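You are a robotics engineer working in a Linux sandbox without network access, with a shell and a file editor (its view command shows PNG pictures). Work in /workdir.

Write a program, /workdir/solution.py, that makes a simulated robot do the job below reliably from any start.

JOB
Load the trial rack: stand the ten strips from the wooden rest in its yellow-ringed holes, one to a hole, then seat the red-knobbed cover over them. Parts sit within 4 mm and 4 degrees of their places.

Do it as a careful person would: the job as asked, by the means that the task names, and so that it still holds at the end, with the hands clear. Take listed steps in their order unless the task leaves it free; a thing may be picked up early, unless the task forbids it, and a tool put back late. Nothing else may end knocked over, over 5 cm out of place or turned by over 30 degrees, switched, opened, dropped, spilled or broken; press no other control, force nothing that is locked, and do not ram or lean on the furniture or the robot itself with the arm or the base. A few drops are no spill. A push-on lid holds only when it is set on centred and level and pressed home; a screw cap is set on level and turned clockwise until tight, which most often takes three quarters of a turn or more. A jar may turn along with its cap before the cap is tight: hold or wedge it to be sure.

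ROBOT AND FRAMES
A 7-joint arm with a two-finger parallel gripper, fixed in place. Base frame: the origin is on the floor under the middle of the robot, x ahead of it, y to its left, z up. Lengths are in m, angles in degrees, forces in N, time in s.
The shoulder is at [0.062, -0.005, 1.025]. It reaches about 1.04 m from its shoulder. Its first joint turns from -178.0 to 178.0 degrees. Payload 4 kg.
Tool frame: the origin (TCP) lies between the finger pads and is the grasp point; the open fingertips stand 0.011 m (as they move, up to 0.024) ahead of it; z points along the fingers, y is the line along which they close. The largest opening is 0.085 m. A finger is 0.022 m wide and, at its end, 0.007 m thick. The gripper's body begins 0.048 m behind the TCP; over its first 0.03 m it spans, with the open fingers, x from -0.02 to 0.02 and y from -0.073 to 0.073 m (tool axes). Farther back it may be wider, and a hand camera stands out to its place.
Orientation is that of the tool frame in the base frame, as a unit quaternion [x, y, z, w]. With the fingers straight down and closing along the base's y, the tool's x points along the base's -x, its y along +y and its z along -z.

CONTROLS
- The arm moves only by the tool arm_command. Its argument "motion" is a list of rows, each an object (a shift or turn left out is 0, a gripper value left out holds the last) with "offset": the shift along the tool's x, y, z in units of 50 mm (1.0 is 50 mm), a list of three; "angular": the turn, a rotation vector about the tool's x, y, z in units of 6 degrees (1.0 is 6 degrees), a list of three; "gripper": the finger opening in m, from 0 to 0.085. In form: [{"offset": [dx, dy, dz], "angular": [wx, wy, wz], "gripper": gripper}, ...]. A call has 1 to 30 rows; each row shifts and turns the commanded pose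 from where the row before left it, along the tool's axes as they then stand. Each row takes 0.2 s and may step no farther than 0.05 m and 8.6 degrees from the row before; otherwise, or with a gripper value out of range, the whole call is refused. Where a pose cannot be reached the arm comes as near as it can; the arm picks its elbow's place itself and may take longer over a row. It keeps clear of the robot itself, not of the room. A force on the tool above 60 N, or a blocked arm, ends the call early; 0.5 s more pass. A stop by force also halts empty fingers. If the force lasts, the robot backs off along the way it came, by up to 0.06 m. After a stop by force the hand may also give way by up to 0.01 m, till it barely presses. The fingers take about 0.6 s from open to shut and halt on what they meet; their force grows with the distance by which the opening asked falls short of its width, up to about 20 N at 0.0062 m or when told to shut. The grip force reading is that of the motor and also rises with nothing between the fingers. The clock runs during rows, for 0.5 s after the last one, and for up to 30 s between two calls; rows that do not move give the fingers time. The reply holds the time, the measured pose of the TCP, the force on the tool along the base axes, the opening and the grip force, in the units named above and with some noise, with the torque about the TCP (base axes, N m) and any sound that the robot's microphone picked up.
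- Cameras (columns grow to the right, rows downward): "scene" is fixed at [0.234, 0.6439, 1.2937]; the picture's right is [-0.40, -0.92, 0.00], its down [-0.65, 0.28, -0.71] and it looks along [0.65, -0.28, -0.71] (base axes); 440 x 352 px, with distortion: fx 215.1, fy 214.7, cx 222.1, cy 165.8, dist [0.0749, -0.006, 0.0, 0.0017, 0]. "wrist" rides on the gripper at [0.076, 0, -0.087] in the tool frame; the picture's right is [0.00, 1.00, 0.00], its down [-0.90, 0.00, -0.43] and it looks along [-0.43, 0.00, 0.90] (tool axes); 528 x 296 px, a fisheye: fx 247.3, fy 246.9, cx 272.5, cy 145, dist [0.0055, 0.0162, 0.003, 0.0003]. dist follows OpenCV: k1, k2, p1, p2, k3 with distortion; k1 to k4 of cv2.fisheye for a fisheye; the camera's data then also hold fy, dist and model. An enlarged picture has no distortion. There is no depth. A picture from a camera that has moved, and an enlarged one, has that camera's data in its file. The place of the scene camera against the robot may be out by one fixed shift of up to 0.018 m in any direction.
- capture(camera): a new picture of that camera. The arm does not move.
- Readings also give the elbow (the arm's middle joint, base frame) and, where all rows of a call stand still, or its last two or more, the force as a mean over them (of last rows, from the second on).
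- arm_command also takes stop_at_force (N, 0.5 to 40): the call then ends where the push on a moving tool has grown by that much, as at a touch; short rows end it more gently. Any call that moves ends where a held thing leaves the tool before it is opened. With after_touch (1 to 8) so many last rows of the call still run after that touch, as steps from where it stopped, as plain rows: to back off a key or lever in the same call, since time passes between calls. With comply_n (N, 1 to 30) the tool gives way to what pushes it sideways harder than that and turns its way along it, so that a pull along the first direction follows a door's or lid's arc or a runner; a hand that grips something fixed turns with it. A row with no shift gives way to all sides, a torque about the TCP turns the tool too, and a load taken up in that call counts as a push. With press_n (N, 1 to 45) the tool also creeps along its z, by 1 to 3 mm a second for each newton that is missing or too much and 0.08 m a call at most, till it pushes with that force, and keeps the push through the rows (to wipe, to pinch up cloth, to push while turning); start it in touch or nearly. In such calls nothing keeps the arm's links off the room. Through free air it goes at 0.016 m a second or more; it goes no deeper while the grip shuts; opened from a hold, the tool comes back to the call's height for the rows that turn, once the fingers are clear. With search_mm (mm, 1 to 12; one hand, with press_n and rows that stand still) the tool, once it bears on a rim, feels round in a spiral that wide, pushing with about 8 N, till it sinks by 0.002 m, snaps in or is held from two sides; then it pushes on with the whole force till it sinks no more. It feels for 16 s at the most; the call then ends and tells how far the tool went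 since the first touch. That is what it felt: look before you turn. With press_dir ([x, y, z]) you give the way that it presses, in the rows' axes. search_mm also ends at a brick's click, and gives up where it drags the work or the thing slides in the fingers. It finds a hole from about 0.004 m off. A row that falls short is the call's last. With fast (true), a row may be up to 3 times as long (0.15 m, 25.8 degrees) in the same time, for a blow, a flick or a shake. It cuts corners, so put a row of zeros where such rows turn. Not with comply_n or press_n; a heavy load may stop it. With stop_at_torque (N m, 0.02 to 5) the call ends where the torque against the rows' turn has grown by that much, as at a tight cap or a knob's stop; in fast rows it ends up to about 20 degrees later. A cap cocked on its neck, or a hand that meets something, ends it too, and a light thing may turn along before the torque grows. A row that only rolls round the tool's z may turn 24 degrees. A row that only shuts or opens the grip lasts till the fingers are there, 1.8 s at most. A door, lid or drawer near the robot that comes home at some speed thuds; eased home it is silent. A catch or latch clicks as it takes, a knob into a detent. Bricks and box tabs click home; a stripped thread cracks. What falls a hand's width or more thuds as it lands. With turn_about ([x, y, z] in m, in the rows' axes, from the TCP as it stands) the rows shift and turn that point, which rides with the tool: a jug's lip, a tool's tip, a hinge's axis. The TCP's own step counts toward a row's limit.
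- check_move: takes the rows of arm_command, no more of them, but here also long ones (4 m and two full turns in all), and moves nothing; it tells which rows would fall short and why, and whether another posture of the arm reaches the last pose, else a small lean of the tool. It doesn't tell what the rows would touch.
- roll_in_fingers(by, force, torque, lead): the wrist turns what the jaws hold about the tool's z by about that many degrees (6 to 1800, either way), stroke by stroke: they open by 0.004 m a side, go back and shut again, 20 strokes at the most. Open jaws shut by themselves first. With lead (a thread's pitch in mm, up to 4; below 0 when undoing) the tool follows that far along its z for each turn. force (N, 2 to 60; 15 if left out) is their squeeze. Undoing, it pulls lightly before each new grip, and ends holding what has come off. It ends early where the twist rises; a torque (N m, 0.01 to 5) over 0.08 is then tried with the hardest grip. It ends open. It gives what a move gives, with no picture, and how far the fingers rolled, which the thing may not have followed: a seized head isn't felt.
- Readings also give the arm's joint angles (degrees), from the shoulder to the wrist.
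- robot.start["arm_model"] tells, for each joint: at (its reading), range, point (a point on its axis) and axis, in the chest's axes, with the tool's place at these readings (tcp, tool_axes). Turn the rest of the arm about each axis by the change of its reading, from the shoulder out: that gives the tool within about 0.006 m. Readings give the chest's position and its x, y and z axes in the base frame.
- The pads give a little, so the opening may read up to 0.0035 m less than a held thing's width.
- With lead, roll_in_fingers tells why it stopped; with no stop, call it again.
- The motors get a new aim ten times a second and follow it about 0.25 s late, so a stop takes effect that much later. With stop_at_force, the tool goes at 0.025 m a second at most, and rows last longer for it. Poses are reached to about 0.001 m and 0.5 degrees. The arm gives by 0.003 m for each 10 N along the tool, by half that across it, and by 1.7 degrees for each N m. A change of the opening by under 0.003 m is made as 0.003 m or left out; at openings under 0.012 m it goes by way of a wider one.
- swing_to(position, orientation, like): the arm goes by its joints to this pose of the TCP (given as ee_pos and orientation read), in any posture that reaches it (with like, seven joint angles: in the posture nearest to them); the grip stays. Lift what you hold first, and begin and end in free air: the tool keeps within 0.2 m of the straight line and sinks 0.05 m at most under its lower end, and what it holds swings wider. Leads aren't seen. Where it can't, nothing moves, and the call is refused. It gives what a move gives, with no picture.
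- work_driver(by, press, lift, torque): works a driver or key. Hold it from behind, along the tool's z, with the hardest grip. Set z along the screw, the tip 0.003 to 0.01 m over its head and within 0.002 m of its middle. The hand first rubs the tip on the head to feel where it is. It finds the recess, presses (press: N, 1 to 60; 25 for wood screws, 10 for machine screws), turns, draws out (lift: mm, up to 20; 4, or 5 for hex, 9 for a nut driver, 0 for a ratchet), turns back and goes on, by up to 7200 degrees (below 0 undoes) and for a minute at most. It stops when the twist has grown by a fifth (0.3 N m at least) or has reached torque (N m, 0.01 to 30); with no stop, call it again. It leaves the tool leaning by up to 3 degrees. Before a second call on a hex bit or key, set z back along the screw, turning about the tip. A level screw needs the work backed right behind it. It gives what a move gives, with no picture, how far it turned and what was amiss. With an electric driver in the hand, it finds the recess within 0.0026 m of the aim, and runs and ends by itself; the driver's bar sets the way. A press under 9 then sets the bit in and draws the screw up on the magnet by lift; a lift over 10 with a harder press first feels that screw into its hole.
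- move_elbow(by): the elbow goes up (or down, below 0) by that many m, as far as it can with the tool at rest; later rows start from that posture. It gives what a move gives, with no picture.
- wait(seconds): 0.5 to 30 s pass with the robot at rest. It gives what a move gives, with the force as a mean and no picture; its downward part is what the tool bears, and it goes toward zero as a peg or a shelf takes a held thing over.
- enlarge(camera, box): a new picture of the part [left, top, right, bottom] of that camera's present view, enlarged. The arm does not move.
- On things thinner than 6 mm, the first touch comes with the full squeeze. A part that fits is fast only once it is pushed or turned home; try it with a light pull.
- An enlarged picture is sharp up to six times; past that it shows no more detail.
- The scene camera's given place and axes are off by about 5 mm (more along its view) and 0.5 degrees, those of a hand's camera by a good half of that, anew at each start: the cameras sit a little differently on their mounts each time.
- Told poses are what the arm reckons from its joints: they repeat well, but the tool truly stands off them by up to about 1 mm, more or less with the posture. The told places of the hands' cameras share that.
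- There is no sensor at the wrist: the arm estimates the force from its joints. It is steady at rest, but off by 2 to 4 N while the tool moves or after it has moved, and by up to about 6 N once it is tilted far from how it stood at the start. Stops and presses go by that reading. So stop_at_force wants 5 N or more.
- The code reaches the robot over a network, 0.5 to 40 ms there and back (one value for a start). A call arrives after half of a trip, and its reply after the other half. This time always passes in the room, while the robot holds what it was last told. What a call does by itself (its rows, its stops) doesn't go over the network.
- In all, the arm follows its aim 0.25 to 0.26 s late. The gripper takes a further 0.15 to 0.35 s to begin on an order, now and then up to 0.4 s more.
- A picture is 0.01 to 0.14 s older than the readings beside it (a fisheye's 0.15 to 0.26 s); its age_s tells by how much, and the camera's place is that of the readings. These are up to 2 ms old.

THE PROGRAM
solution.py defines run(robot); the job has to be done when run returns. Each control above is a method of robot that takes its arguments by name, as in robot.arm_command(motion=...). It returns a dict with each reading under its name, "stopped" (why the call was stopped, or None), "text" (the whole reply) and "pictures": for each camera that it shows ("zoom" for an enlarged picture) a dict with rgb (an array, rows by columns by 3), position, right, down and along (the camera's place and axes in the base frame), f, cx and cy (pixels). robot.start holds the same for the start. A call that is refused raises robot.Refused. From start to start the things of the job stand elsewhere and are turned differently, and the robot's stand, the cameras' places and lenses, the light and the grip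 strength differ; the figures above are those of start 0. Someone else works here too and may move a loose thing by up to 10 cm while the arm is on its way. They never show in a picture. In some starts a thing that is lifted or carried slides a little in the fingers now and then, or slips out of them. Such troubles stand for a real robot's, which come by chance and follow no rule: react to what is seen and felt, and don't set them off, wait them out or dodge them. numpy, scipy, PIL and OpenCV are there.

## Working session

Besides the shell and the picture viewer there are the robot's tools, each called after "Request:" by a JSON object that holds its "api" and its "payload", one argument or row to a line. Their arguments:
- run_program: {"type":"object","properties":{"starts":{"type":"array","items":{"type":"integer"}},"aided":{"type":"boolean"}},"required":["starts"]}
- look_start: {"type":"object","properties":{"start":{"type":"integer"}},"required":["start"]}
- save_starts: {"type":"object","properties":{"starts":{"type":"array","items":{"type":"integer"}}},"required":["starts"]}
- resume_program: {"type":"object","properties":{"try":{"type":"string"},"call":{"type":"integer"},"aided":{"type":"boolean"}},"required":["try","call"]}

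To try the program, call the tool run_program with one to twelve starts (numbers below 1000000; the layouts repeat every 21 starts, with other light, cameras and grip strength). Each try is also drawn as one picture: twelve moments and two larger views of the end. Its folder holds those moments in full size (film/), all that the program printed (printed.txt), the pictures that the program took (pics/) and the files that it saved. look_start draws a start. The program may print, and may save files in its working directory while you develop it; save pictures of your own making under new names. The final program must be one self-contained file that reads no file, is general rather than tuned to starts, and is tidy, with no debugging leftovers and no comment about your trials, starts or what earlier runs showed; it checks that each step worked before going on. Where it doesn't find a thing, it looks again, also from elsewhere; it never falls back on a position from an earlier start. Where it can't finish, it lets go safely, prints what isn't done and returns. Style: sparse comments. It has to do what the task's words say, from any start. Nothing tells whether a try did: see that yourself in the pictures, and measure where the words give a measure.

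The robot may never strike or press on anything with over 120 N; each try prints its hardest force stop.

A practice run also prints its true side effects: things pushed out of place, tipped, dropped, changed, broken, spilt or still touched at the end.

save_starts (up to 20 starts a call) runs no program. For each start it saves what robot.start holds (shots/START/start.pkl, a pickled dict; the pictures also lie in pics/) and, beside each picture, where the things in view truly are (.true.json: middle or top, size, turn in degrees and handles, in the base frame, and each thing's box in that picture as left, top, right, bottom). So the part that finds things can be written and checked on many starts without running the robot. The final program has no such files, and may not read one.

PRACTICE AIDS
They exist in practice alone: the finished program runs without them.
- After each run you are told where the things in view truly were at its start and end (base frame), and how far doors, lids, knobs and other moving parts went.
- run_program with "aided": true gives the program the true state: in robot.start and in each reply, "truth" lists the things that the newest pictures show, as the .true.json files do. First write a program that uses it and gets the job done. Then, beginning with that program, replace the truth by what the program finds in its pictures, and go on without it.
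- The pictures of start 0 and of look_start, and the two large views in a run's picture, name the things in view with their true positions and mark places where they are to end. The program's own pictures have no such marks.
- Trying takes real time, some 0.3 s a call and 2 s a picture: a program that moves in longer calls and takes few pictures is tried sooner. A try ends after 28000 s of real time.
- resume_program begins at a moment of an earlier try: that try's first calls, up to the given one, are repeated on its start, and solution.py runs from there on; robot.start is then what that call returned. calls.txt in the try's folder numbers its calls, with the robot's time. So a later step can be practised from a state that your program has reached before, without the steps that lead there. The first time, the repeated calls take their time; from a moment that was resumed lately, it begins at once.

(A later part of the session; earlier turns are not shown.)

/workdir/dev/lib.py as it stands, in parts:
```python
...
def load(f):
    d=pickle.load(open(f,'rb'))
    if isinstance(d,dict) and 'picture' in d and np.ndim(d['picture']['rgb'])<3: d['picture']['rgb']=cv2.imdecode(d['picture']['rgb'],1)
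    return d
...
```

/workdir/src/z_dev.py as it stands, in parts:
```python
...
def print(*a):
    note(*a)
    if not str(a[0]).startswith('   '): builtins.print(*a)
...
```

```bash
cd /workdir && cat runs/014_start12/log.txt | cut -c1-170 | grep -v '^ *[0-9.]* *\[' ; ls runs/014_start12 | head -30
```

```text
  15.0 rack [562. 127. 795.] -75.9 ('err', array([-1.62,  0.05, -5.46]), np.float64(0.1), 0)
  19.3 approach -110 [43. 34. 38. 26. 28. 15. 12.  7.]
  36.0 mount [ 0.86 -0.9  -5.14  0.08 -0.05 -0.06]
  36.0 rack [564. 127. 800.] -75.8 ('err', array([-0.04, -0.14, -0.07]), np.float64(0.2), 0)
  43.6 rest [ 568. -115.  758.] 156.4 10 ('err', array([-0.27, -0.28, -0.  ]), 0.4, 0)
  53.7 strip [637. -84. 780.] -25.4 45 ('err', array([ 0.09, -0.08,  0.  ]), np.float64(-0.4), 0)
  70.2       held: sides 0.66 end 0.60 tip 0.71 [ 0.21 -0.14  0.1   0.9 ]
  70.2 held lean 44.6 tip-hole [ 0.08 -0.74 25.82] ('err', array([ 0.38,  0.46, -0.24]), 90)
  76.8    released at 42.3
  80.7       stub: sides 0.61 top 0.77 at 20.4 [-0.4 -0. ]
  89.1 strip [ 625. -109.  780.] -20.9 45 ('err', array([-0.39, -0.16,  0.  ]), np.float64(0.1), 0)
 103.8       held: sides 0.64 end 0.63 tip 0.92 [ 0.22 -0.48  0.4   1.2 ]
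 103.8 held lean 44.8 tip-hole [ 0.31 -0.83 25.9 ] ('err', array([ 0.08, -0.02, -0.49]), 90)
 110.3    released at 41.9
 113.8       stub: sides 0.63 top 0.77 at 20.7 [-0.1  0. ]
 122.0 strip [ 616. -136.  780.] -21.6 45 ('err', array([-0.23, -0.3 ,  0.  ]), np.float64(0.4), 0)
 135.0       held: sides 0.66 end 0.61 tip 0.91 [ 0.   0.  -0.1  0.8]
 135.0 held lean 44.4 tip-hole [-0.05 -0.22 26.12] ('err', array([0.07, 0.24, 0.19]), 90)
 141.6    released at 41.6
 144.9       stub: sides 0.56 top 0.76 at 20.7 [-0.1  0.3]
 153.4 strip [ 602. -160.  780.] -23.6 45 ('err', array([-0.26, -0.43,  0.  ]), np.float64(0.4), 0)
 168.7       held: sides 0.63 end 0.61 tip 0.87 [0.45 0.62 0.4  1.1 ]
 168.7 held lean 45.0 tip-hole [ 0.37  0.01 25.81] ('err', array([ 0.15,  0.72, -0.26]), 90)
 175.2    released at 41.9
 178.6       stub: sides 0.56 top 0.78 at 20.2 [-0.1 -0.1]
 186.8 strip [ 592. -187.  780.] -26.4 45 ('err', array([ 0.14, -0.63,  0.  ]), np.float64(-0.4), 0)
 201.8       held: sides 0.67 end 0.59 tip 0.96 [-0.06  0.46 -0.    0.5 ]
 201.8 held lean 45.1 tip-hole [-0.07  0.89 26.16] ('err', array([0.21, 0.02, 0.1 ]), 90)
 208.3    released at 41.8
 211.9       stub: sides 0.58 top 0.73 at 20.2 [0.8 0.4]
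 223.1 strip [546. -45. 780.] -21.9 42 ('err', array([ 0.26, -0.7 ,  0.  ]), np.float64(0.1), 0)
 239.9       held: sides 0.61 end 0.54 tip 0.93 [0.4 0.4 0.3 1.1]
 239.9 held lean 41.7 tip-hole [ 0.16 -0.63 25.55] ('err', array([0.51, 0.47, 0.49]), 90)
 246.5    released at 42.6
 249.9       stub: sides 0.56 top 0.73 at 20.6 [-0.1  0.3]
 260.9 strip [533. -69. 780.] -24.9 39 ('err', array([-0.55, -0.31,  0.  ]), np.float64(0.1), 0)
 276.8       held: sides 0.67 end 0.36 tip 0.85 [-0.32  0.38  0.2   1.  ]
 276.8 held lean 38.5 tip-hole [ 0.06  0.3  25.87] ('err', array([-0.04,  0.84, -0.3 ]), 90)
 283.4    released at 42.8
 286.8       stub: sides 0.51 top 0.76 at 22.1 [0.2 0.8]
 296.3 strip [520. -94. 780.] -24.4 33 ('err', array([ 0.16, -0.03,  0.  ]), np.float64(-0.4), 0)
 310.7       held: sides 0.61 end 0.66 tip 0.72 [-0.23  1.15  0.1   0.9 ]
 310.7 held lean 32.5 tip-hole [ 0.82  0.45 26.52] ('err', array([0.04, 0.13, 0.27]), 90)
 317.3    released at 42.5
 320.9       stub: sides 0.50 top 0.69 at 20.9 [0.6 0.6]
 330.4 strip [ 511. -120.  780.] -26.4 33 ('err', array([ 0.53, -0.31,  0.  ]), np.float64(-0.4), 0)
 345.0       held: sides 0.65 end 0.63 tip 0.69 [-0.57  0.29  0.2   1.  ]
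 345.0 held lean 32.6 tip-hole [ 0.74  0.44 25.91] ('err', array([ 0.27,  0.06, -0.23]), 90)
 351.5    released at 42.8
 354.9       stub: sides 0.57 top 0.76 at 21.1 [0.4 0.4]
 362.3 strip [ 497. -145.  780.] -20.6 30 ('err', array([ 0.39, -0.26,  0.  ]), np.float64(0.4), 0)
 376.9       held: sides 0.58 end 0.63 tip 1.00 [0.  0.  0.9 1.1]
 376.9 held lean 31.0 tip-hole [-1.42 -0.63 25.19] ('err', array([1.57, 0.22, 0.19]), 91)
 383.5    released at 42.7
 386.9       stub: sides 0.54 top 0.70 at 21.4 [-0.1 -0.1]
 393.4 rack [564. 126. 800.] -75.8 ('err', array([-0.08, -0.55, -0.11]), np.float64(0.2), 0)
 399.1       outline [23 24 23 24] [-0.1  0.5  0.7  2.2]
 399.1 cover [598. 403. 791.] 98.2 ('err', array([0.18, 0.23, 1.22]), np.float64(0.2), 0)
 399.1 cover grip 29 [-14.  15.] [35. 36. 37. 28. 29. 31. 21. 23. 24.]
 401.1       outline [ 9 24 24 17] [ 0.8  0.6 -1.1  0. ]
 401.1 cover [599. 404. 790.] 98.2 ('err', array([0.93, 0.85, 0.12]), np.float64(0.2), 0)
 414.9       outline [ 8 24 22  3] [-0.3  1.2 -5.   1.5]
 414.9 cover [564. 128. 880.] 105.6 ('err', array([ 0.65,  1.64, -1.47]), np.float64(-0.4), 0)
 416.8       outline [11 24 22  1] [-0.1 -1.1  0.9  0.1]
 416.8 cover [564. 125. 849.] 104.3 ('err', array([ 0.8 ,  0.39, -0.63]), np.float64(0.3), 0)
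 421.3    stopped: stopped in row 13: the force on the tool changed by as much as was asked; the commanded pose now lies on the row's line, as far along as the tool got c
 421.3    cover bears at -0.9 [-1.8, -1.2, 0.7]
 430.2       outline [19 23 20 21] [-0.4 -0.5  1.1  0.5]
 430.2 cover [563. 126. 833.] 104.5 [-0.4 -0.5  1.1] ('err', array([ 0.48, -0.09,  1.56]), np.float64(0.5), 0)
 430.2 END filled 10 covered True
calls.txt
film
film.png
log.txt
pics
printed.txt
solution.py
v004_search.pkl
v007_find_rack.pkl
v011_search.pkl
v014_calibrate.pkl
v018_calibrate.pkl
v022_find_rest.pkl
v026_take_strip.pkl
v034_aim.pkl
v039_stands.pkl
v043_take_strip.pkl
v051_aim.pkl
v056_stands.pkl
v060_take_strip.pkl
v068_aim.pkl
v073_stands.pkl
v077_take_strip.pkl
v085_aim.pkl
v090_stands.pkl
v094_take_strip.pkl
v102_aim.pkl
v107_stands.pkl
v111_take_strip.pkl
v119_aim.pkl
```

Request:
{"api": "run_program", "payload": {
  "starts": [105,107,108,109,110,111,112,113,114,115,116,118],
  "aided": true
}}

```text
start 105: the program ran to its end; ended at 466 s after 233 calls; force stops 0; side effects: none; picture: runs/015_start105/film.png
truly, at the start (base frame, m): trial rack middle [0.59, 0.117, 0.775], turned -88.0 degrees; test strip middle [0.671, -0.063, 0.779], turned 14.0 degrees; test strip middle [0.675, -0.091, 0.779], turned 11.0 degrees; test strip middle [0.678, -0.119, 0.779], turned 11.0 degrees; test strip middle [0.686, -0.146, 0.779], turned 9.0 degrees; test strip middle [0.69, -0.174, 0.779], turned 15.0 degrees; test strip middle [0.768, -0.043, 0.779], turned 11.0 degrees; test strip middle [0.772, -0.07, 0.779], turned 15.0 degrees; test strip middle [0.781, -0.097, 0.779], turned 14.0 degrees; test strip middle [0.784, -0.125, 0.779], turned 12.0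 degrees; test strip middle [0.791, -0.152, 0.779], turned 9.0 degrees; trial cover middle [0.638, 0.361, 0.782], turned 95.0 degrees; wooden rest middle [0.729, -0.108, 0.764], turned -78.0 degrees
truly, at the end (base frame, m): trial rack middle [0.59, 0.117, 0.775], turned -88.0 degrees; test strip middle [0.629, 0.063, 0.789], turned 104.0 degrees; test strip middle [0.629, 0.089, 0.789], turned 140.0 degrees; test strip middle [0.628, 0.114, 0.789], turned 140.0 degrees; test strip middle [0.627, 0.139, 0.789], turned 140.0 degrees; test strip middle [0.627, 0.165, 0.789], turned 140.0 degrees; trial cover middle [0.589, 0.116, 0.824], turned 91.0 degrees; wooden rest middle [0.729, -0.108, 0.764], turned -78.0 degrees; spare strip middle [0.866, 0.256, 0.755], turned 90.0 degrees; top-up tub middle [0.88, 0.25, 0.775], turned 88.0 degrees; spare strip middle [0.876, 0.258, 0.755], turned 93.0 degrees; spare strip middle [0.886, 0.243, 0.755], turned 92.0 degrees; spare strip middle [0.895, 0.232, 0.755], turned 90.0 degrees; spare strip middle [0.905, 0.239, 0.755], turned 89.0 degrees; flask cup middle [0.82, 0.475, 0.982], turned 90.0 degrees

start 107: the program ran to its end; ended at 430 s after 229 calls; force stops 0; side effects: none; picture: runs/015_start107/film.png
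truly, at the start (base frame, m): trial rack middle [0.561, 0.116, 0.775], turned -167.0 degrees; test strip middle [0.642, -0.039, 0.779], turned -4.0 degrees; test strip middle [0.638, -0.067, 0.779], turned -7.0 degrees; test strip middle [0.632, -0.094, 0.779], turned -6.0 degrees; test strip middle [0.632, -0.122, 0.779], turned -9.0 degrees; test strip middle [0.627, -0.15, 0.779], turned -3.0 degrees; test strip middle [0.741, -0.049, 0.779], turned -7.0 degrees; test strip middle [0.737, -0.077, 0.779], turned -3.0 degrees; test strip middle [0.737, -0.105, 0.779], turned -4.0 degrees; test strip middle [0.731, -0.132, 0.779], turned -6.0 degrees; test strip middle [0.73, -0.16, 0.779], turned -8.0 degrees; trial cover middle [0.611, 0.353, 0.782], turned -95.0 degrees; wooden rest middle [0.685, -0.1, 0.764], turned -96.0 degrees; heaped strip middle [0.718, -0.43, 0.759], turned 117.0 degrees; heaped strip middle [0.718, -0.433, 0.757], turned 84.0 degrees; heaped strip middle [0.753, -0.442, 0.762], turned 133.0 degrees
truly, at the end (base frame, m): trial rack middle [0.561, 0.116, 0.775], turned -167.0 degrees; test strip middle [0.591, 0.084, 0.789], turned 105.0 degrees; test strip middle [0.566, 0.078, 0.789], turned 105.0 degrees; test strip middle [0.541, 0.073, 0.789], turned 105.0 degrees; test strip middle [0.616, 0.09, 0.789], turned -100.0 degrees; test strip middle [0.516, 0.065, 0.789], turned -100.0 degrees; trial cover middle [0.561, 0.117, 0.824], turned -166.0 degrees; wooden rest middle [0.685, -0.1, 0.764], turned -96.0 degrees; spare strip middle [0.816, 0.256, 0.755], turned 90.0 degrees; top-up tub middle [0.83, 0.25, 0.775], turned 88.0 degrees; spare strip middle [0.826, 0.258, 0.755], turned 93.0 degrees; spare strip middle [0.836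, 0.243, 0.755], turned 92.0 degrees; spare strip middle [0.845, 0.232, 0.755], turned 90.0 degrees; spare strip middle [0.855, 0.239, 0.755], turned 89.0 degrees; flask cup middle [0.77, 0.475, 0.982], turned 90.0 degrees; spare strip middle [0.865, 0.236, 0.755], turned 87.0 degrees

start 108: the program ran to its end; ended at 439 s after 224 calls; force stops 0; side effects: none; picture: runs/015_start108/film.png
truly, at the start (base frame, m): trial rack middle [0.681, 0.199, 0.775], turned -163.0 degrees; test strip middle [0.668, 0.046, 0.779], turned 2.0 degrees; test strip middle [0.767, 0.046, 0.779], turned -1.0 degrees; test strip middle [0.766, 0.018, 0.779], turned 3.0 degrees; trial cover middle [0.688, 0.45, 0.782], turned -73.0 degrees
truly, at the end (base frame, m): trial rack middle [0.681, 0.199, 0.775], turned -163.0 degrees; test strip middle [0.665, 0.154, 0.789], turned 92.0 degrees; test strip middle [0.689, 0.162, 0.789], turned 92.0 degrees; test strip middle [0.714, 0.169, 0.789], turned -93.0 degrees; trial cover middle [0.68, 0.201, 0.824], turned -162.0 degrees; wooden rest middle [0.716, -0.01, 0.764], turned -90.0 degrees; spare strip middle [0.906, 0.307, 0.755], turned 93.0 degrees; spare strip middle [0.916, 0.306, 0.755], turned 90.0 degrees; top-up tub middle [0.93, 0.3, 0.775], turned 88.0 degrees; spare strip middle [0.926, 0.308, 0.755], turned 93.0 degrees; spare strip middle [0.935, 0.293, 0.755], turned 92.0 degrees; spare strip middle [0.945, 0.282, 0.755], turned 90.0 degrees; flask cup middle [0.87, 0.525, 0.982], turned 90.0 degrees; spare strip middle [0.955, 0.289, 0.755], turned 89.0 degrees; spare strip middle [0.965, 0.286, 0.755], turned 87.0 degrees; vacuum flask middle [0.87, 0.525, 0.876], turned 90.0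 degrees

start 109: the program ran to its end; ended at 445 s after 227 calls; force stops 0; side effects: none; picture: runs/015_start109/film.png
truly, at the start (base frame, m): trial rack middle [0.706, 0.271, 0.775], turned -98.0 degrees; test strip middle [0.632, 0.055, 0.779], turned 23.0 degrees; test strip middle [0.641, 0.029, 0.779], turned 20.0 degrees; test strip middle [0.648, 0.001, 0.779], turned 20.0 degrees; test strip middle [0.66, -0.024, 0.779], turned 18.0 degrees; test strip middle [0.668, -0.051, 0.779], turned 24.0 degrees; test strip middle [0.725, 0.091, 0.779], turned 19.0 degrees; test strip middle [0.733, 0.064, 0.779], turned 24.0 degrees; test strip middle [0.746, 0.039, 0.779], turned 23.0 degrees; trial cover middle [0.695, 0.538, 0.782], turned -110.0 degrees
truly, at the end (base frame, m): trial rack middle [0.706, 0.271, 0.775], turned -98.0 degrees; test strip middle [0.74, 0.237, 0.789], turned -117.0 degrees; test strip middle [0.744, 0.262, 0.789], turned 175.0 degrees; test strip middle [0.748, 0.288, 0.789], turned -118.0 degrees; test strip middle [0.751, 0.313, 0.789], turned 175.0 degrees; trial cover middle [0.707, 0.271, 0.824], turned -98.0 degrees; wooden rest middle [0.697, 0.02, 0.764], turned -69.0 degrees; spare strip middle [0.906, 0.407, 0.755], turned 93.0 degrees; top-up tub middle [0.93, 0.4, 0.775], turned 88.0 degrees; spare strip middle [0.916, 0.406, 0.755], turned 90.0 degrees; spare strip middle [0.926, 0.408, 0.755], turned 93.0 degrees; spare strip middle [0.935, 0.393, 0.755], turned 92.0 degrees; spare strip middle [0.945, 0.382, 0.755], turned 90.0 degrees; spare strip middle [0.955, 0.389, 0.755], turned 89.0 degrees; spare strip middle [0.965, 0.386, 0.755], turned 87.0 degrees; flask cup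 middle [0.87, 0.625, 0.982], turned 90.0 degrees

start 110: the program ran to its end; ended at 250 s after 132 calls; force stops 0; side effects: trial is still touched; picture: runs/015_start110/film.png
truly, at the start (base frame, m): trial rack middle [0.673, 0.165, 0.775], turned 89.0 degrees; test strip middle [0.595, -0.028, 0.779], turned 23.0 degrees; test strip middle [0.603, -0.054, 0.779], turned 20.0 degrees; test strip middle [0.611, -0.081, 0.779], turned 20.0 degrees; test strip middle [0.623, -0.107, 0.779], turned 18.0 degrees; test strip middle [0.631, -0.134, 0.779], turned 24.0 degrees; test strip middle [0.688, 0.008, 0.779], turned 19.0 degrees; test strip middle [0.696, -0.019, 0.779], turned 24.0 degrees; test strip middle [0.709, -0.044, 0.779], turned 23.0 degrees; test strip middle [0.716, -0.071, 0.779], turned 21.0 degrees; test strip middle [0.728, -0.097, 0.779], turned 18.0 degrees; trial cover middle [0.694, 0.474, 0.782], turned -111.0 degrees; wooden rest middle [0.66, -0.063, 0.764], turned -69.0 degrees
truly, at the end (base frame, m): trial rack middle [0.673, 0.165, 0.775], turned 89.0 degrees; test strip middle [0.631, -0.134, 0.779], turned 24.0 degrees; test strip middle [0.674, 0.17, 0.93], turned -96.0 degrees; test strip middle [0.635, 0.194, 0.789], turned 102.0 degrees; test strip middle [0.673, 0.195, 0.789], turned -180.0 degrees; test strip middle [0.635, 0.22, 0.789], turned -180.0 degrees; test strip middle [0.673, 0.218, 0.789], turned -180.0 degrees; trial cover middle [0.694, 0.474, 0.782], turned -111.0 degrees; wooden rest middle [0.66, -0.063, 0.764], turned -69.0 degrees; top-up tub middle [0.93, 0.3, 0.775], turned 88.0 degrees; spare strip middle [0.935, 0.293, 0.755], turned 92.0 degrees; spare strip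 middle [0.945, 0.282, 0.755], turned 90.0 degrees; spare strip middle [0.955, 0.289, 0.755], turned 89.0 degrees; spare strip middle [0.965, 0.286, 0.755], turned 87.0 degrees; flask cup middle [0.87, 0.525, 0.982], turned 90.0 degrees; digital scale middle [1.03, 0.1, 0.759], turned 90.0 degrees
Not done: a strip does not go into its hole. 4 of 10 strips stand; the cover is not seated.

start 111: the program ran to its end; ended at 463 s after 234 calls; force stops 0; side effects: none; picture: runs/015_start111/film.png
truly, at the start (base frame, m): trial rack middle [0.722, 0.187, 0.775], turned -91.0 degrees; test strip middle [0.597, -0.002, 0.779], turned 26.0 degrees; test strip middle [0.606, -0.029, 0.779], turned 23.0 degrees; test strip middle [0.615, -0.055, 0.779], turned 23.0 degrees; test strip middle [0.628, -0.08, 0.779], turned 21.0 degrees; test strip middle [0.638, -0.107, 0.779], turned 27.0 degrees; test strip middle [0.687, 0.038, 0.779], turned 22.0 degrees; test strip middle [0.697, 0.012, 0.779], turned 27.0 degrees; test strip middle [0.711, -0.013, 0.779], turned 26.0 degrees; test strip middle [0.72, -0.04, 0.779], turned 24.0 degrees; test strip middle [0.733, -0.065, 0.779], turned 21.0 degrees; trial cover middle [0.637, 0.476, 0.782], turned -173.0 degrees; wooden rest middle [0.663, -0.034, 0.764], turned -66.0 degrees
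truly, at the end (base frame, m): trial rack middle [0.722, 0.187, 0.775], turned -91.0 degrees; test strip middle [0.76, 0.131, 0.789], turned -178.0 degrees; test strip middle [0.76, 0.157, 0.789], turned -178.0 degrees; test strip middle [0.762, 0.233, 0.789], turned -178.0 degrees; trial cover middle [0.723, 0.187, 0.824], turned 89.0 degrees; spare strip middle [0.846, 0.295, 0.755], turned 91.0 degrees; spare strip middle [0.856, 0.307, 0.755], turned 93.0 degrees; top-up tub middle [0.88, 0.3, 0.775], turned 88.0 degrees; wooden rest middle [0.663, -0.034, 0.764], turned -66.0 degrees; spare strip middle [0.866, 0.306, 0.755], turned 90.0 degrees; spare strip middle [0.885, 0.293, 0.755], turned 92.0 degrees; spare strip middle [0.876, 0.308, 0.755], turned 93.0 degrees; spare strip middle [0.895, 0.282, 0.755], turned 90.0 degrees; spare strip middle [0.905, 0.289, 0.755], turned 89.0 degrees; spare strip middle [0.915, 0.286, 0.755], turned 87.0 degrees; flask cup middle [0.82, 0.525, 0.982], turned 90.0 degrees

start 112: the program ran to its end; ended at 440 s after 223 calls; force stops 0; side effects: none; picture: runs/015_start112/film.png
truly, at the start (base frame, m): trial rack middle [0.486, -0.47, 0.775], turned 84.0 degrees; test strip middle [0.327, -0.553, 0.779], turned -111.0 degrees; test strip middle [0.301, -0.541, 0.779], turned -114.0 degrees; test strip middle [0.277, -0.527, 0.779], turned -113.0 degrees; test strip middle [0.25, -0.519, 0.779], turned -115.0 degrees; test strip middle [0.225, -0.506, 0.779], turned -109.0 degrees; test strip middle [0.289, -0.644, 0.779], turned -114.0 degrees; test strip middle [0.263, -0.633, 0.779], turned -110.0 degrees; test strip middle [0.237, -0.624, 0.779], turned -110.0 degrees; test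 strip middle [0.212, -0.611, 0.779], turned -113.0 degrees; test strip middle [0.185, -0.602, 0.779], turned -115.0 degrees; trial cover middle [0.78, -0.478, 0.782], turned 81.0 degrees; heaped strip middle [-0.08, -0.617, 0.759], turned 27.0 degrees; heaped strip middle [-0.073, -0.618, 0.754], turned -2.0 degrees; heaped strip middle [-0.084, -0.618, 0.757], turned -6.0 degrees; heaped strip middle [-0.072, -0.638, 0.761], turned 43.0 degrees
truly, at the end (base frame, m): trial rack middle [0.486, -0.47, 0.775], turned 84.0 degrees; test strip middle [0.45, -0.438, 0.789], turned 41.0 degrees; test strip middle [0.448, -0.463, 0.789], turned 41.0 degrees; test strip middle [0.444, -0.489, 0.789], turned -158.0 degrees; trial cover middle [0.487, -0.471, 0.824], turned 84.0 degrees; wooden rest middle [0.257, -0.576, 0.764], turned 158.0 degrees; spare strip middle [0.595, -0.696, 0.755], turned 1.0 degrees; spare strip middle [0.607, -0.706, 0.755], turned 3.0 degrees; spare strip middle [0.606, -0.716, 0.755], turned 0.0 degrees; top-up tub middle [0.6, -0.73, 0.775], turned -2.0 degrees; spare strip middle [0.608, -0.726, 0.755], turned 3.0 degrees; spare strip middle [0.592, -0.736, 0.755], turned 2.0 degrees; spare strip middle [0.581, -0.745, 0.755], turned 0.0 degrees; spare strip middle [0.589, -0.755, 0.755], turned -1.0 degrees; flask cup middle [0.825, -0.67, 0.982], turned 0.0 degrees; spare strip middle [0.586, -0.765, 0.755], turned -3.0 degrees

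start 113: the program ran to its end; ended at 471 s after 237 calls; force stops 0; side effects: none; picture: runs/015_start113/film.png
truly, at the start (base frame, m): trial rack middle [0.711, 0.168, 0.775], turned -166.0 degrees; test strip middle [0.651, -0.014, 0.779], turned 1.0 degrees; test strip middle [0.648, -0.041, 0.779], turned -2.0 degrees; test strip middle [0.645, -0.069, 0.779], turned -2.0 degrees; test strip middle [0.647, -0.097, 0.779], turned -4.0 degrees; test strip middle [0.644, -0.125, 0.779], turned 2.0 degrees; test strip middle [0.75, -0.015, 0.779], turned -3.0 degrees; test strip middle [0.748, -0.043, 0.779], turned 2.0 degrees; test strip middle [0.75, -0.071, 0.779], turned 1.0 degrees; test strip middle [0.747, -0.099, 0.779], turned -1.0 degrees; test strip middle [0.748, -0.127, 0.779], turned -4.0 degrees; trial cover middle [0.683, 0.402, 0.782], turned -169.0 degrees
truly, at the end (base frame, m): trial rack middle [0.711, 0.168, 0.775], turned -166.0 degrees; test strip middle [0.717, 0.129, 0.789], turned 104.0 degrees; test strip middle [0.692, 0.123, 0.789], turned -153.0 degrees; test strip middle [0.667, 0.116, 0.789], turned 104.0 degrees; test strip middle [0.741, 0.135, 0.789], turned 104.0 degrees; test strip middle [0.767, 0.141, 0.789], turned 104.0 degrees; trial cover middle [0.711, 0.168, 0.824], turned -166.0 degrees; wooden rest middle [0.698, -0.07, 0.764], turned -91.0 degrees; spare strip middle [0.906, 0.307, 0.755], turned 93.0 degrees; top-up tub middle [0.93, 0.3, 0.775], turned 88.0 degrees; spare strip middle [0.916, 0.306, 0.755], turned 90.0 degrees; spare strip middle [0.926, 0.308, 0.755], turned 93.0 degrees; spare strip middle [0.935, 0.293, 0.755], turned 92.0 degrees; spare strip middle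 [0.945, 0.282, 0.755], turned 90.0 degrees; spare strip middle [0.955, 0.289, 0.755], turned 89.0 degrees; spare strip middle [0.965, 0.286, 0.755], turned 87.0 degrees

start 114: the program ran to its end; ended at 75 s after 35 calls; force stops 0; side effects: none; picture: runs/015_start114/film.png
truly, at the start (base frame, m): trial rack middle [0.637, 0.186, 0.775], turned -90.0 degrees; test strip middle [0.548, 0.028, 0.779], turned -6.0 degrees; test strip middle [0.543, 0.0, 0.779], turned -9.0 degrees; test strip middle [0.536, -0.027, 0.779], turned -8.0 degrees; test strip middle [0.535, -0.055, 0.779], turned -10.0 degrees; test strip middle [0.529, -0.083, 0.779], turned -5.0 degrees; test strip middle [0.646, 0.014, 0.779], turned -9.0 degrees; test strip middle [0.641, -0.013, 0.779], turned -5.0 degrees; test strip middle [0.64, -0.041, 0.779], turned -6.0 degrees; test strip middle [0.634, -0.069, 0.779], turned -8.0 degrees; test strip middle [0.632, -0.097, 0.779], turned -10.0 degrees; trial cover middle [0.606, 0.417, 0.782], turned -83.0 degrees; wooden rest middle [0.588, -0.034, 0.764], turned -98.0 degrees
truly, at the end (base frame, m): trial rack middle [0.637, 0.186, 0.775], turned -90.0 degrees; test strip middle [0.548, 0.028, 0.779], turned -6.0 degrees; test strip middle [0.543, 0.0, 0.779], turned -9.0 degrees; test strip middle [0.646, 0.014, 0.779], turned -9.0 degrees; test strip middle [0.641, -0.013, 0.779], turned -5.0 degrees; trial cover middle [0.606, 0.417, 0.782], turned -83.0 degrees
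Not done: the wooden rest is not to be seen. 0 of 10 strips stand; the cover is not seated.

start 115: the program ran to its end; ended at 429 s after 221 calls; force stops 0; side effects: none; picture: runs/015_start115/film.png
truly, at the start (base frame, m): trial rack middle [0.724, 0.092, 0.775], turned 87.0 degrees; test strip middle [0.649, -0.143, 0.779], turned -34.0 degrees; test strip middle [0.636, -0.168, 0.779], turned -36.0 degrees; test strip middle [0.619, -0.19, 0.779], turned -30.0 degrees; test strip middle [0.767, -0.153, 0.779], turned -35.0 degrees; test strip middle [0.75, -0.176, 0.779], turned -30.0 degrees; test strip middle [0.719, -0.222, 0.779], turned -33.0 degrees; test strip middle [0.705, -0.247, 0.779], turned -36.0 degrees; trial cover middle [0.693, 0.366, 0.782], turned -83.0 degrees
truly, at the end (base frame, m): trial rack middle [0.724, 0.092, 0.775], turned 87.0 degrees; test strip middle [0.686, 0.097, 0.789], turned -19.0 degrees; test strip middle [0.684, 0.072, 0.789], turned -43.0 degrees; test strip middle [0.682, 0.046, 0.789], turned -19.0 degrees; test strip middle [0.689, 0.149, 0.789], turned -43.0 degrees; test strip middle [0.688, 0.123, 0.789], turned -19.0 degrees; trial cover middle [0.724, 0.093, 0.824], turned -93.0 degrees; spare strip middle [0.906, 0.207, 0.755], turned 93.0 degrees; top-up tub middle [0.93, 0.2, 0.775], turned 88.0 degrees; spare strip middle [0.916, 0.206, 0.755], turned 90.0 degrees; wooden rest middle [0.693, -0.172, 0.764], turned -123.0 degrees; spare strip middle [0.926, 0.208, 0.755], turned 93.0 degrees; spare strip middle [0.936, 0.192, 0.755], turned 92.0 degrees; spare strip middle [0.945, 0.181, 0.755], turned 90.0 degrees; spare strip middle [0.955, 0.189, 0.755],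 turned 89.0 degrees; flask cup middle [0.87, 0.425, 0.982], turned 90.0 degrees

start 116: the program ran to its end; ended at 67 s after 34 calls; force stops 0; side effects: none; picture: runs/015_start116/film.png
truly, at the start (base frame, m): trial rack middle [0.653, 0.136, 0.775], turned -80.0 degrees; test strip middle [0.652, -0.038, 0.779], turned -17.0 degrees; test strip middle [0.641, -0.064, 0.779], turned -20.0 degrees; test strip middle [0.63, -0.09, 0.779], turned -19.0 degrees; test strip middle [0.623, -0.117, 0.779], turned -21.0 degrees; test strip middle [0.612, -0.143, 0.779], turned -16.0 degrees; test strip middle [0.746, -0.07, 0.779], turned -20.0 degrees; test strip middle [0.736, -0.096, 0.779], turned -16.0 degrees; test strip middle [0.729, -0.123, 0.779], turned -17.0 degrees; test strip middle [0.717, -0.149, 0.779], turned -19.0 degrees; test strip middle [0.71, -0.176, 0.779], turned -21.0 degrees; trial cover middle [0.634, 0.403, 0.782], turned 121.0 degrees; wooden rest middle [0.68, -0.107, 0.764], turned -109.0 degrees
truly, at the end (base frame, m): trial rack middle [0.653, 0.136, 0.775], turned -80.0 degrees; test strip middle [0.652, -0.038, 0.779], turned -17.0 degrees; test strip middle [0.641, -0.064, 0.779], turned -20.0 degrees; trial cover middle [0.634, 0.403, 0.782], turned 121.0 degrees
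Not done: the wooden rest is not to be seen. 0 of 10 strips stand; the cover is not seated.

start 118: the program ran to its end; ended at 437 s after 225 calls; force stops 0; side effects: none; picture: runs/015_start118/film.png
truly, at the start (base frame, m): trial rack middle [0.678, 0.133, 0.775], turned 148.0 degrees; test strip middle [0.581, -0.142, 0.779], turned -12.0 degrees; test strip middle [0.574, -0.169, 0.779], turned -11.0 degrees; test strip middle [0.571, -0.197, 0.779], turned -13.0 degrees; test strip middle [0.564, -0.224, 0.779], turned -7.0 degrees; test strip middle [0.686, -0.133, 0.779], turned -12.0 degrees; test strip middle [0.679, -0.16, 0.779], turned -7.0 degrees; test strip middle [0.677, -0.188, 0.779], turned -8.0 degrees; test strip middle [0.669, -0.215, 0.779], turned -10.0 degrees; test strip middle [0.666, -0.243, 0.779], turned -13.0 degrees; trial cover middle [0.628, 0.362, 0.782], turned 2.0 degrees
truly, at the end (base frame, m): trial rack middle [0.678, 0.133, 0.775], turned 148.0 degrees; test strip middle [0.677, 0.09, 0.789], turned 59.0 degrees; test strip middle [0.698, 0.074, 0.789], turned 59.0 degrees; test strip middle [0.655, 0.103, 0.789], turned 59.0 degrees; test strip middle [0.633, 0.116, 0.789], turned 59.0 degrees; test strip middle [0.612, 0.13, 0.789], turned 59.0 degrees; trial cover middle [0.678, 0.133, 0.824], turned -31.0 degrees; spare strip middle [0.856, 0.207, 0.755], turned 93.0 degrees; top-up tub middle [0.88, 0.2, 0.775], turned 88.0 degrees; flask cup middle [0.82, 0.425, 0.982], turned 90.0 degrees; spare strip middle [0.866, 0.206, 0.755], turned 90.0 degrees; spare strip middle [0.876, 0.208, 0.755], turned 93.0 degrees; spare strip middle [0.886, 0.193, 0.755], turned 92.0 degrees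; spare strip middle [0.895, 0.182, 0.755], turned 90.0 degrees; spare strip middle [0.905, 0.189, 0.755], turned 89.0 degrees; spare strip middle [0.915, 0.186, 0.755], turned 87.0 degrees
```

```bash
cd /workdir && for s in 110 114 116; do echo == $s; cat runs/015_start$s/log.txt | cut -c1-170 | sed 's/np.float64//g; s/array//g' | tail -75; done
```

```text
== 110
  47.7   [23 take_strip]
  47.7 strip [728. -97. 780.] 18.1 45 ('err', ([ 0.2 , -0.02,  0.  ]), (0.1), 0)
  65.6   [31 aim]
  65.6       held: sides 0.62 end 0.58 tip 0.75 [-0.62  0.41 -0.4  -0.1 ]
  65.6 held lean 45.4 tip-hole [-0.95  0.35 26.32] ('err', ([-1.24,  0.56,  0.33]), 90)
  72.2    released at 41.8
  75.9   [36 stands]
  75.9       stub: sides 0.73 top 0.78 at 19.5 [0.5 0.5]
  86.7   [40 take_strip]
  86.7 strip [716. -71. 780.] 20.6 45 ('err', ([ 0.48, -0.19,  0.  ]), (-0.4), 0)
 103.9   [48 aim]
 103.9       held: sides 0.63 end 0.60 tip 1.18 [ 0.1  0.1 -0.2  0.4]
 103.9 held lean 45.1 tip-hole [-0.   -0.06 26.63] ('err', ([-1.  ,  0.84,  0.43]), 90)
 110.5    released at 41.9
 113.9   [53 stands]
 113.9       stub: sides 0.71 top 0.79 at 20.2 [-0.1 -0.1]
 126.9   [57 take_strip]
 126.9 strip [709. -44. 780.] 22.8 45 ('err', ([0.01, 0.05, 0.  ]), (-0.2), 0)
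 140.6   [65 aim]
 140.6       held: sides 0.61 end 0.64 tip 0.67 [0.2 0.2 0.9 0.4]
 140.6 held lean 46.5 tip-hole [-1.44 -0.06 25.05] ('err', ([ 0.52,  0.49, -0.11]), 92)
 147.2    released at 42.7
 150.9   [70 stands]
 150.9       stub: sides 0.61 top 0.79 at 20.8 [0. 0.]
 163.8   [74 take_strip]
 163.8 strip [697. -19. 780.] 23.6 45 ('err', ([0.75, 0.17, 0.  ]), (-0.4), 0)
 177.7   [82 aim]
 177.7       held: sides 0.65 end 0.63 tip 0.78 [ 0.15  0.32 -0.   -1.9 ]
 177.7 held lean 48.3 tip-hole [-3.42  0.77 25.7 ] ('err', ([0.18, 0.34, 0.45]), 93)
 184.3    released at 42.4
 187.7   [87 stands]
 187.7       stub: sides 0.60 top 0.78 at 20.0 [-0.4 -0.3]
 197.0   [91 take_strip]
 197.0 strip [688.   8. 780.] 19.1 45 ('err', ([-0.01, -0.1 ,  0.  ]), (0.1), 0)
 213.2   [99 aim]
 213.2       held: sides 0.60 end 0.59 tip 0.73 [-0.26  0.26 -0.2  10.3 ]
 213.2 held lean 31.0 tip-hole [16.41  0.24 26.94] ('err', ([7.3 , 0.02, 1.04]), 90)
 215.3   [101 aim]
 215.3       held: sides 0.61 end 0.62 tip 0.89 [ 0.26 -0.26 -0.   -5.7 ]
 215.3 held lean 43.4 tip-hole [-12.74  -0.01  28.29] ('err', ([0.87, 0.67, 0.42]), 104)
 218.1   [104 aim]
 218.1       held: sides 0.60 end 0.56 tip 0.64 [-0.68  0.53  0.2  11.6 ]
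 218.1 held lean 27.6 tip-hole [18.64  0.4  27.83] ('err', ([10.64,  1.02,  0.45]), 92)
 220.2   [106 aim]
 220.2       held: sides 0.58 end 0.60 tip 1.01 [ 0.68 -0.53 -0.1  -7.6 ]
 220.2 held lean 44.5 tip-hole [-18.14  -0.16  29.9 ] ('err', ([1.15, 0.86, 0.16]), 107)
 223.2   [109 aim]
 223.2       held: sides 0.61 end 0.59 tip 0.62 [-0.63  0.75 -0.   10.5 ]
 223.2 held lean 30.4 tip-hole [16.45  0.68 27.42] ('err', ([ 9.46, -0.02,  0.34]), 90)
 225.3   [111 aim]
 225.3       held: sides 0.59 end 0.62 tip 0.72 [ 0.32 -0.71 -0.6  -7.8 ]
 225.3 held lean 45.6 tip-hole [-16.03  -1.01  29.45] ('err', ([ 1.13, -0.26,  0.48]), 105)
 228.3   [114 aim]
 228.3       held: sides 0.60 end 0.59 tip 0.63 [ 0.1  0.1  0.5 10.6]
 228.3 held lean 32.5 tip-hole [15.01  0.64 27.26] ('err', ([8.51, 0.4 , 1.12]), 89)
 230.2   [116 aim]
 230.2       held: sides 0.60 end 0.62 tip 0.62 [-0.1 -0.1 -0.1 -7. ]
 230.2 held lean 46.3 tip-hole [-14.27  -0.94  28.56] ('err', ([ 1.4 , -0.33,  0.62]), 102)
 233.0   [119 aim]
 233.0       held: sides 0.63 end 0.60 tip 0.58 [-0.16  0.36  0.2  10.9 ]
 233.0 held lean 32.7 tip-hole [15.48  0.09 27.57] ('err', ([9.74, 0.88, 0.57]), 89)
 234.9   [121 aim]
 234.9       held: sides 0.61 end 0.61 tip 0.75 [ 0.47 -0.39 -0.5  13.9 ]
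 234.9 held lean 14.1 tip-hole [26.02 -0.42 27.25] ('err', ([25.81,  0.83, -1.27]), 102)
 237.0   [123 aim]
 237.0       held: sides 0.49 end 0.64 tip 0.73 [  0.79  -0.77  -0.7  -13.6 ]
 237.0 held lean 48.2 tip-hole [-35.22  -0.29  39.41] ('err', ([ 5.58,  0.06, -1.5 ]), 121)
 240.4   [126 aim]
 240.4       held: sides 0.60 end 0.59 tip 0.64 [-0.68  0.53  0.2  -1.  ]
 240.4 held lean 50.4 tip-hole [-1.93  0.73 25.46] ('err', ([4.1 , 0.13, 1.26]), 87)
 246.6    stopped: stopped in row 20: the force on the tool changed by as much as was asked; the commanded pose now lies on the row's line, as far along as the tool got c
 246.6    touch at 32.6 [1.2, -2.4, 1.0]
 248.3    stopped: stopped in row 5: the force on the tool changed by as much as was asked; the commanded pose now lies on the row's line, as far along as the tool got cl
 248.3 Not done: a strip does not go into its hole. 4 of 10 strips stand; the cover is not seated.
 249.8 END filled 4 covered False
== 114
  10.8   [4 search]
  14.6   [7 find_rack]
  14.6 rack [636. 188. 802.] -90.4 ('err', ([-1.47,  1.54,  2.19]), (-0.4), 0)
  19.6   [11 search]
  23.0   [14 search]
  27.1   [17 search]
  32.4   [20 search]
  38.1   [23 search]
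  42.8    stopped: None clock: 42.8 ee_pos: [0.0443, 0.2633, 1.1195] orientation: [0.778, 0.561, 0.231, -0.164] wr
  51.3   [27 search]
  68.7   [30 search]
  75.4   [33 search]
  75.4 Not done: the wooden rest is not to be seen. 0 of 10 strips stand; the cover is not seated.
  75.4 END filled 0 covered False
== 116
  11.0   [4 search]
  15.1   [7 find_rack]
  15.1 rack [651. 134. 794.] -80.2 ('err', ([-1.68, -2.2 , -5.88]), (-0.2), 0)
  20.1   [11 search]
  23.6   [14 search]
  27.6   [17 search]
  32.9   [20 search]
  38.8   [23 search]
  46.3   [26 search]
  56.5   [29 search]
  62.1    stopped: None clock: 62.1 ee_pos: [-0.1955, 0.1003, 1.1198] orientation: [0.021, 0.96, 0.004, -0.281] wr
  66.6   [33 search]
  66.6 Not done: the wooden rest is not to be seen. 0 of 10 strips stand; the cover is not seated.
  66.6 END filled 0 covered False
```

```bash
cd /workdir && cat dev/lib.py dev/show.py; for s in 105 107 108 109 111 112 113 115 118; do echo == $s; grep -E "touch|NONE|LOST|MOVED|SOUND|not arrived|END|bears|mount" runs/015_start$s/log.txt | cut -c1-150; done
```

```text
import pickle,glob,sys,cv2,numpy as np
sys.path.insert(0,'/workdir')
def load(f):
    d=pickle.load(open(f,'rb'))
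    if isinstance(d,dict) and 'picture' in d and np.ndim(d['picture']['rgb'])<3: d['picture']['rgb']=cv2.imdecode(d['picture']['rgb'],1)
    return d
def tile(ims,cols,sc=1,names=None,out='/workdir/m1.png'):
    h=max(i.shape[0] for i in ims); w=max(i.shape[1] for i in ims); T=[]
    for k,i in enumerate(ims):
        i=np.nan_to_num(i)
        if i.ndim==2: i=np.dstack([i]*3)
        t=np.zeros((h,w,3),np.uint8); t[:i.shape[0],:i.shape[1]]=np.clip(i,0,255)
        t=cv2.resize(t,None,fx=sc,fy=sc,interpolation=cv2.INTER_AREA if sc<1 else cv2.INTER_CUBIC)
        if names: cv2.putText(t,str(names[k]),(2,12),0,0.42,(255,255,0),1)
        T.append(t)
    while len(T)%cols: T.append(T[0]*0)
    cv2.imwrite(out,np.vstack([np.hstack(T[i:i+cols]) for i in range(0,len(T),cols)])[...,::-1])
def nm(f): return f.split('/')[-2].split('_')[1][5:]+'/'+f.split('/')[-1][:-4]
import types
def build():
    src=''.join(open(f'/workdir/src/{n}.py').read() for n in ('a_core','b_vision','c_task'))
    m=types.ModuleType('S'); m.note=print; m.check=lambda *a:None; exec(compile(src,'S','exec'),m.__dict__); return m
S=build(); globals().update({k:v for k,v in S.__dict__.items() if not k.startswith('__')})
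np.set_printoptions(precision=2,suppress=True,linewidth=170)
def get(T,name): return [t for t in T if t['name']==name]
from lib import *
fs=sys.argv[3:]
tile([load(f)['picture']['rgb'] for f in fs],int(sys.argv[1]),float(sys.argv[2]),[nm(f) for f in fs])
== 105
  32.6 mount [ 0.65 -0.05 -1.88 -0.25  0.07  0.07]
 455.8    cover bears at -1.5 [-0.8, -1.0, 8.4]
 465.6 END filled 10 covered True
== 107
  35.6 mount [ 0.38  2.04  0.08 -0.25  0.03  0.23]
 420.0    cover bears at -0.6 [-0.8, -1.2, 10.0]
 430.1 END filled 10 covered True
== 108
  32.0 mount [ 2.14 -1.35 -3.88  0.07  0.06  0.23]
 428.9    cover bears at -1.2 [-0.7, -1.6, 6.9]
 439.4 END filled 10 covered True
== 109
  31.8 mount [ 0.19 -1.9   7.42 -0.12  0.13 -0.18]
 434.8    cover bears at -1.6 [-2.7, -1.5, 6.8]
 444.8 END filled 10 covered True
== 111
  32.5 mount [ 0.07  0.2   0.24 -0.09  0.07 -0.04]
 452.3    cover bears at -1.6 [-2.3, -1.0, 7.0]
 463.2 END filled 10 covered True
== 112
  30.7 mount [-2.04  1.9   1.4   0.07  0.1   0.11]
 429.8    cover bears at -1.1 [-2.2, -0.5, 5.3]
 439.7 END filled 10 covered True
== 113
  51.3 mount [-0.38  0.2  -1.41 -0.04 -0.05 -0.  ]
 460.4    cover bears at 0.4 [-1.1, 0.7, 6.2]
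 470.7 END filled 10 covered True
== 115
  31.6 mount [-0.29  0.01 -1.92 -0.11  0.14 -0.21]
 419.2    cover bears at -1.2 [-1.5, 0.7, 8.3]
 429.0 END filled 10 covered True
== 118
  30.6 mount [-2.49  1.51 -4.64 -0.07  0.16  0.33]
 426.4    cover bears at -1.5 [-0.6, -0.5, 2.9]
 436.5 END filled 10 covered True
```

```bash
cd /workdir && python3 dev/show.py 3 1 runs/015_start114/v004* runs/015_start114/v011* runs/015_start114/v014* runs/015_start116/v004* runs/015_start116/v011* runs/015_start116/v014* runs/015_start113/v0[01]*search*; ls runs/015_start113 | head -20
```

```text
calls.txt
film
film.png
log.txt
pics
printed.txt
solution.py
v004_search.pkl
v008_search.pkl
v011_find_rack.pkl
v015_search.pkl
v018_calibrate.pkl
v022_calibrate.pkl
v026_find_rest.pkl
v030_take_strip.pkl
v038_aim.pkl
v043_stands.pkl
v047_take_strip.pkl
v055_aim.pkl
v060_stands.pkl
```

View /workdir/m1.png

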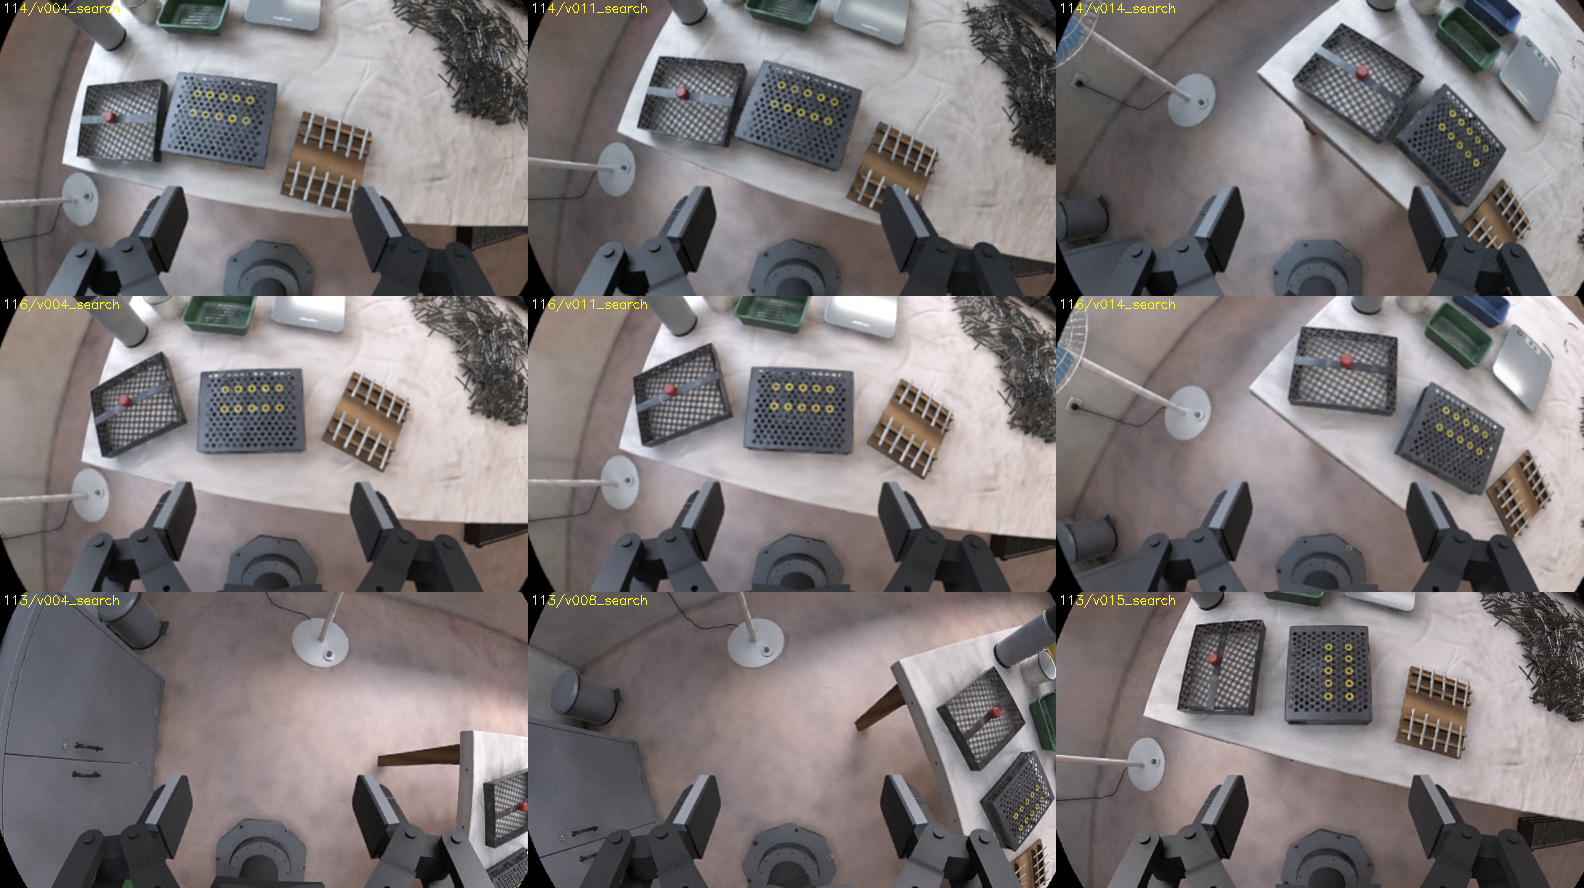

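```bash
cd /workdir && python3 dev/show.py 4 0.75 runs/015_start110/v{031,048,065,082,099,101,104,126}_aim.pkl; head -12 runs/015_start110/log.txt | cut -c1-200; ls shots | tr '\n' ' '; python3 -c "
import pickle
d=pickle.load(open('runs/015_start110/v099_aim.pkl','rb'))
print({k:v for k,v in d['picture'].items() if k!='rgb'})"
```

```text
  11.2   [4 search]
  15.1   [7 find_rack]
  15.1 rack [676. 166. 802.] 89.5 ('err', array([3.35, 1.  , 1.84]), np.float64(0.5), 0)
  15.1 approach -110 [ 43.  52.  33.  43.  21.  32. -85.  23.]
  21.6   [11 calibrate]
  32.6   [15 calibrate]
  32.6 mount [-1.13  2.24  2.2  -0.1   0.13  0.15]
  32.6 rack [673. 165. 800.] 89.3 ('err', array([0.24, 0.38, 0.  ]), np.float64(0.3), 0)
  40.6   [19 find_rest]
  40.6 rest [661. -63. 758.] 20.8 10 ('err', array([ 0.94, -0.04, -0.  ]), -0.2, 0)
  47.7   [23 take_strip]
  47.7 strip [728. -97. 780.] 18.1 45 ('err', array([ 0.2 , -0.02,  0.  ]), np.float64(0.1), 0)
0 1 10 11 12 13 14 15 16 17 18 19 2 20 21 28 3 4 42 49 5 6 7 8 9 {'position': array([0.6612, 0.0364, 0.9043]), 'right': array([-9.962e-01,  8.660e-02,  4.000e-04]), 'down': array([0.0296, 0.3357, 0.9415]), 'along': array([ 0.0814,  0.938 , -0.337 ]), 'f': 523.0, 'cx': 270.9, 'cy': 308.1, 'age_s': 0.24}
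```

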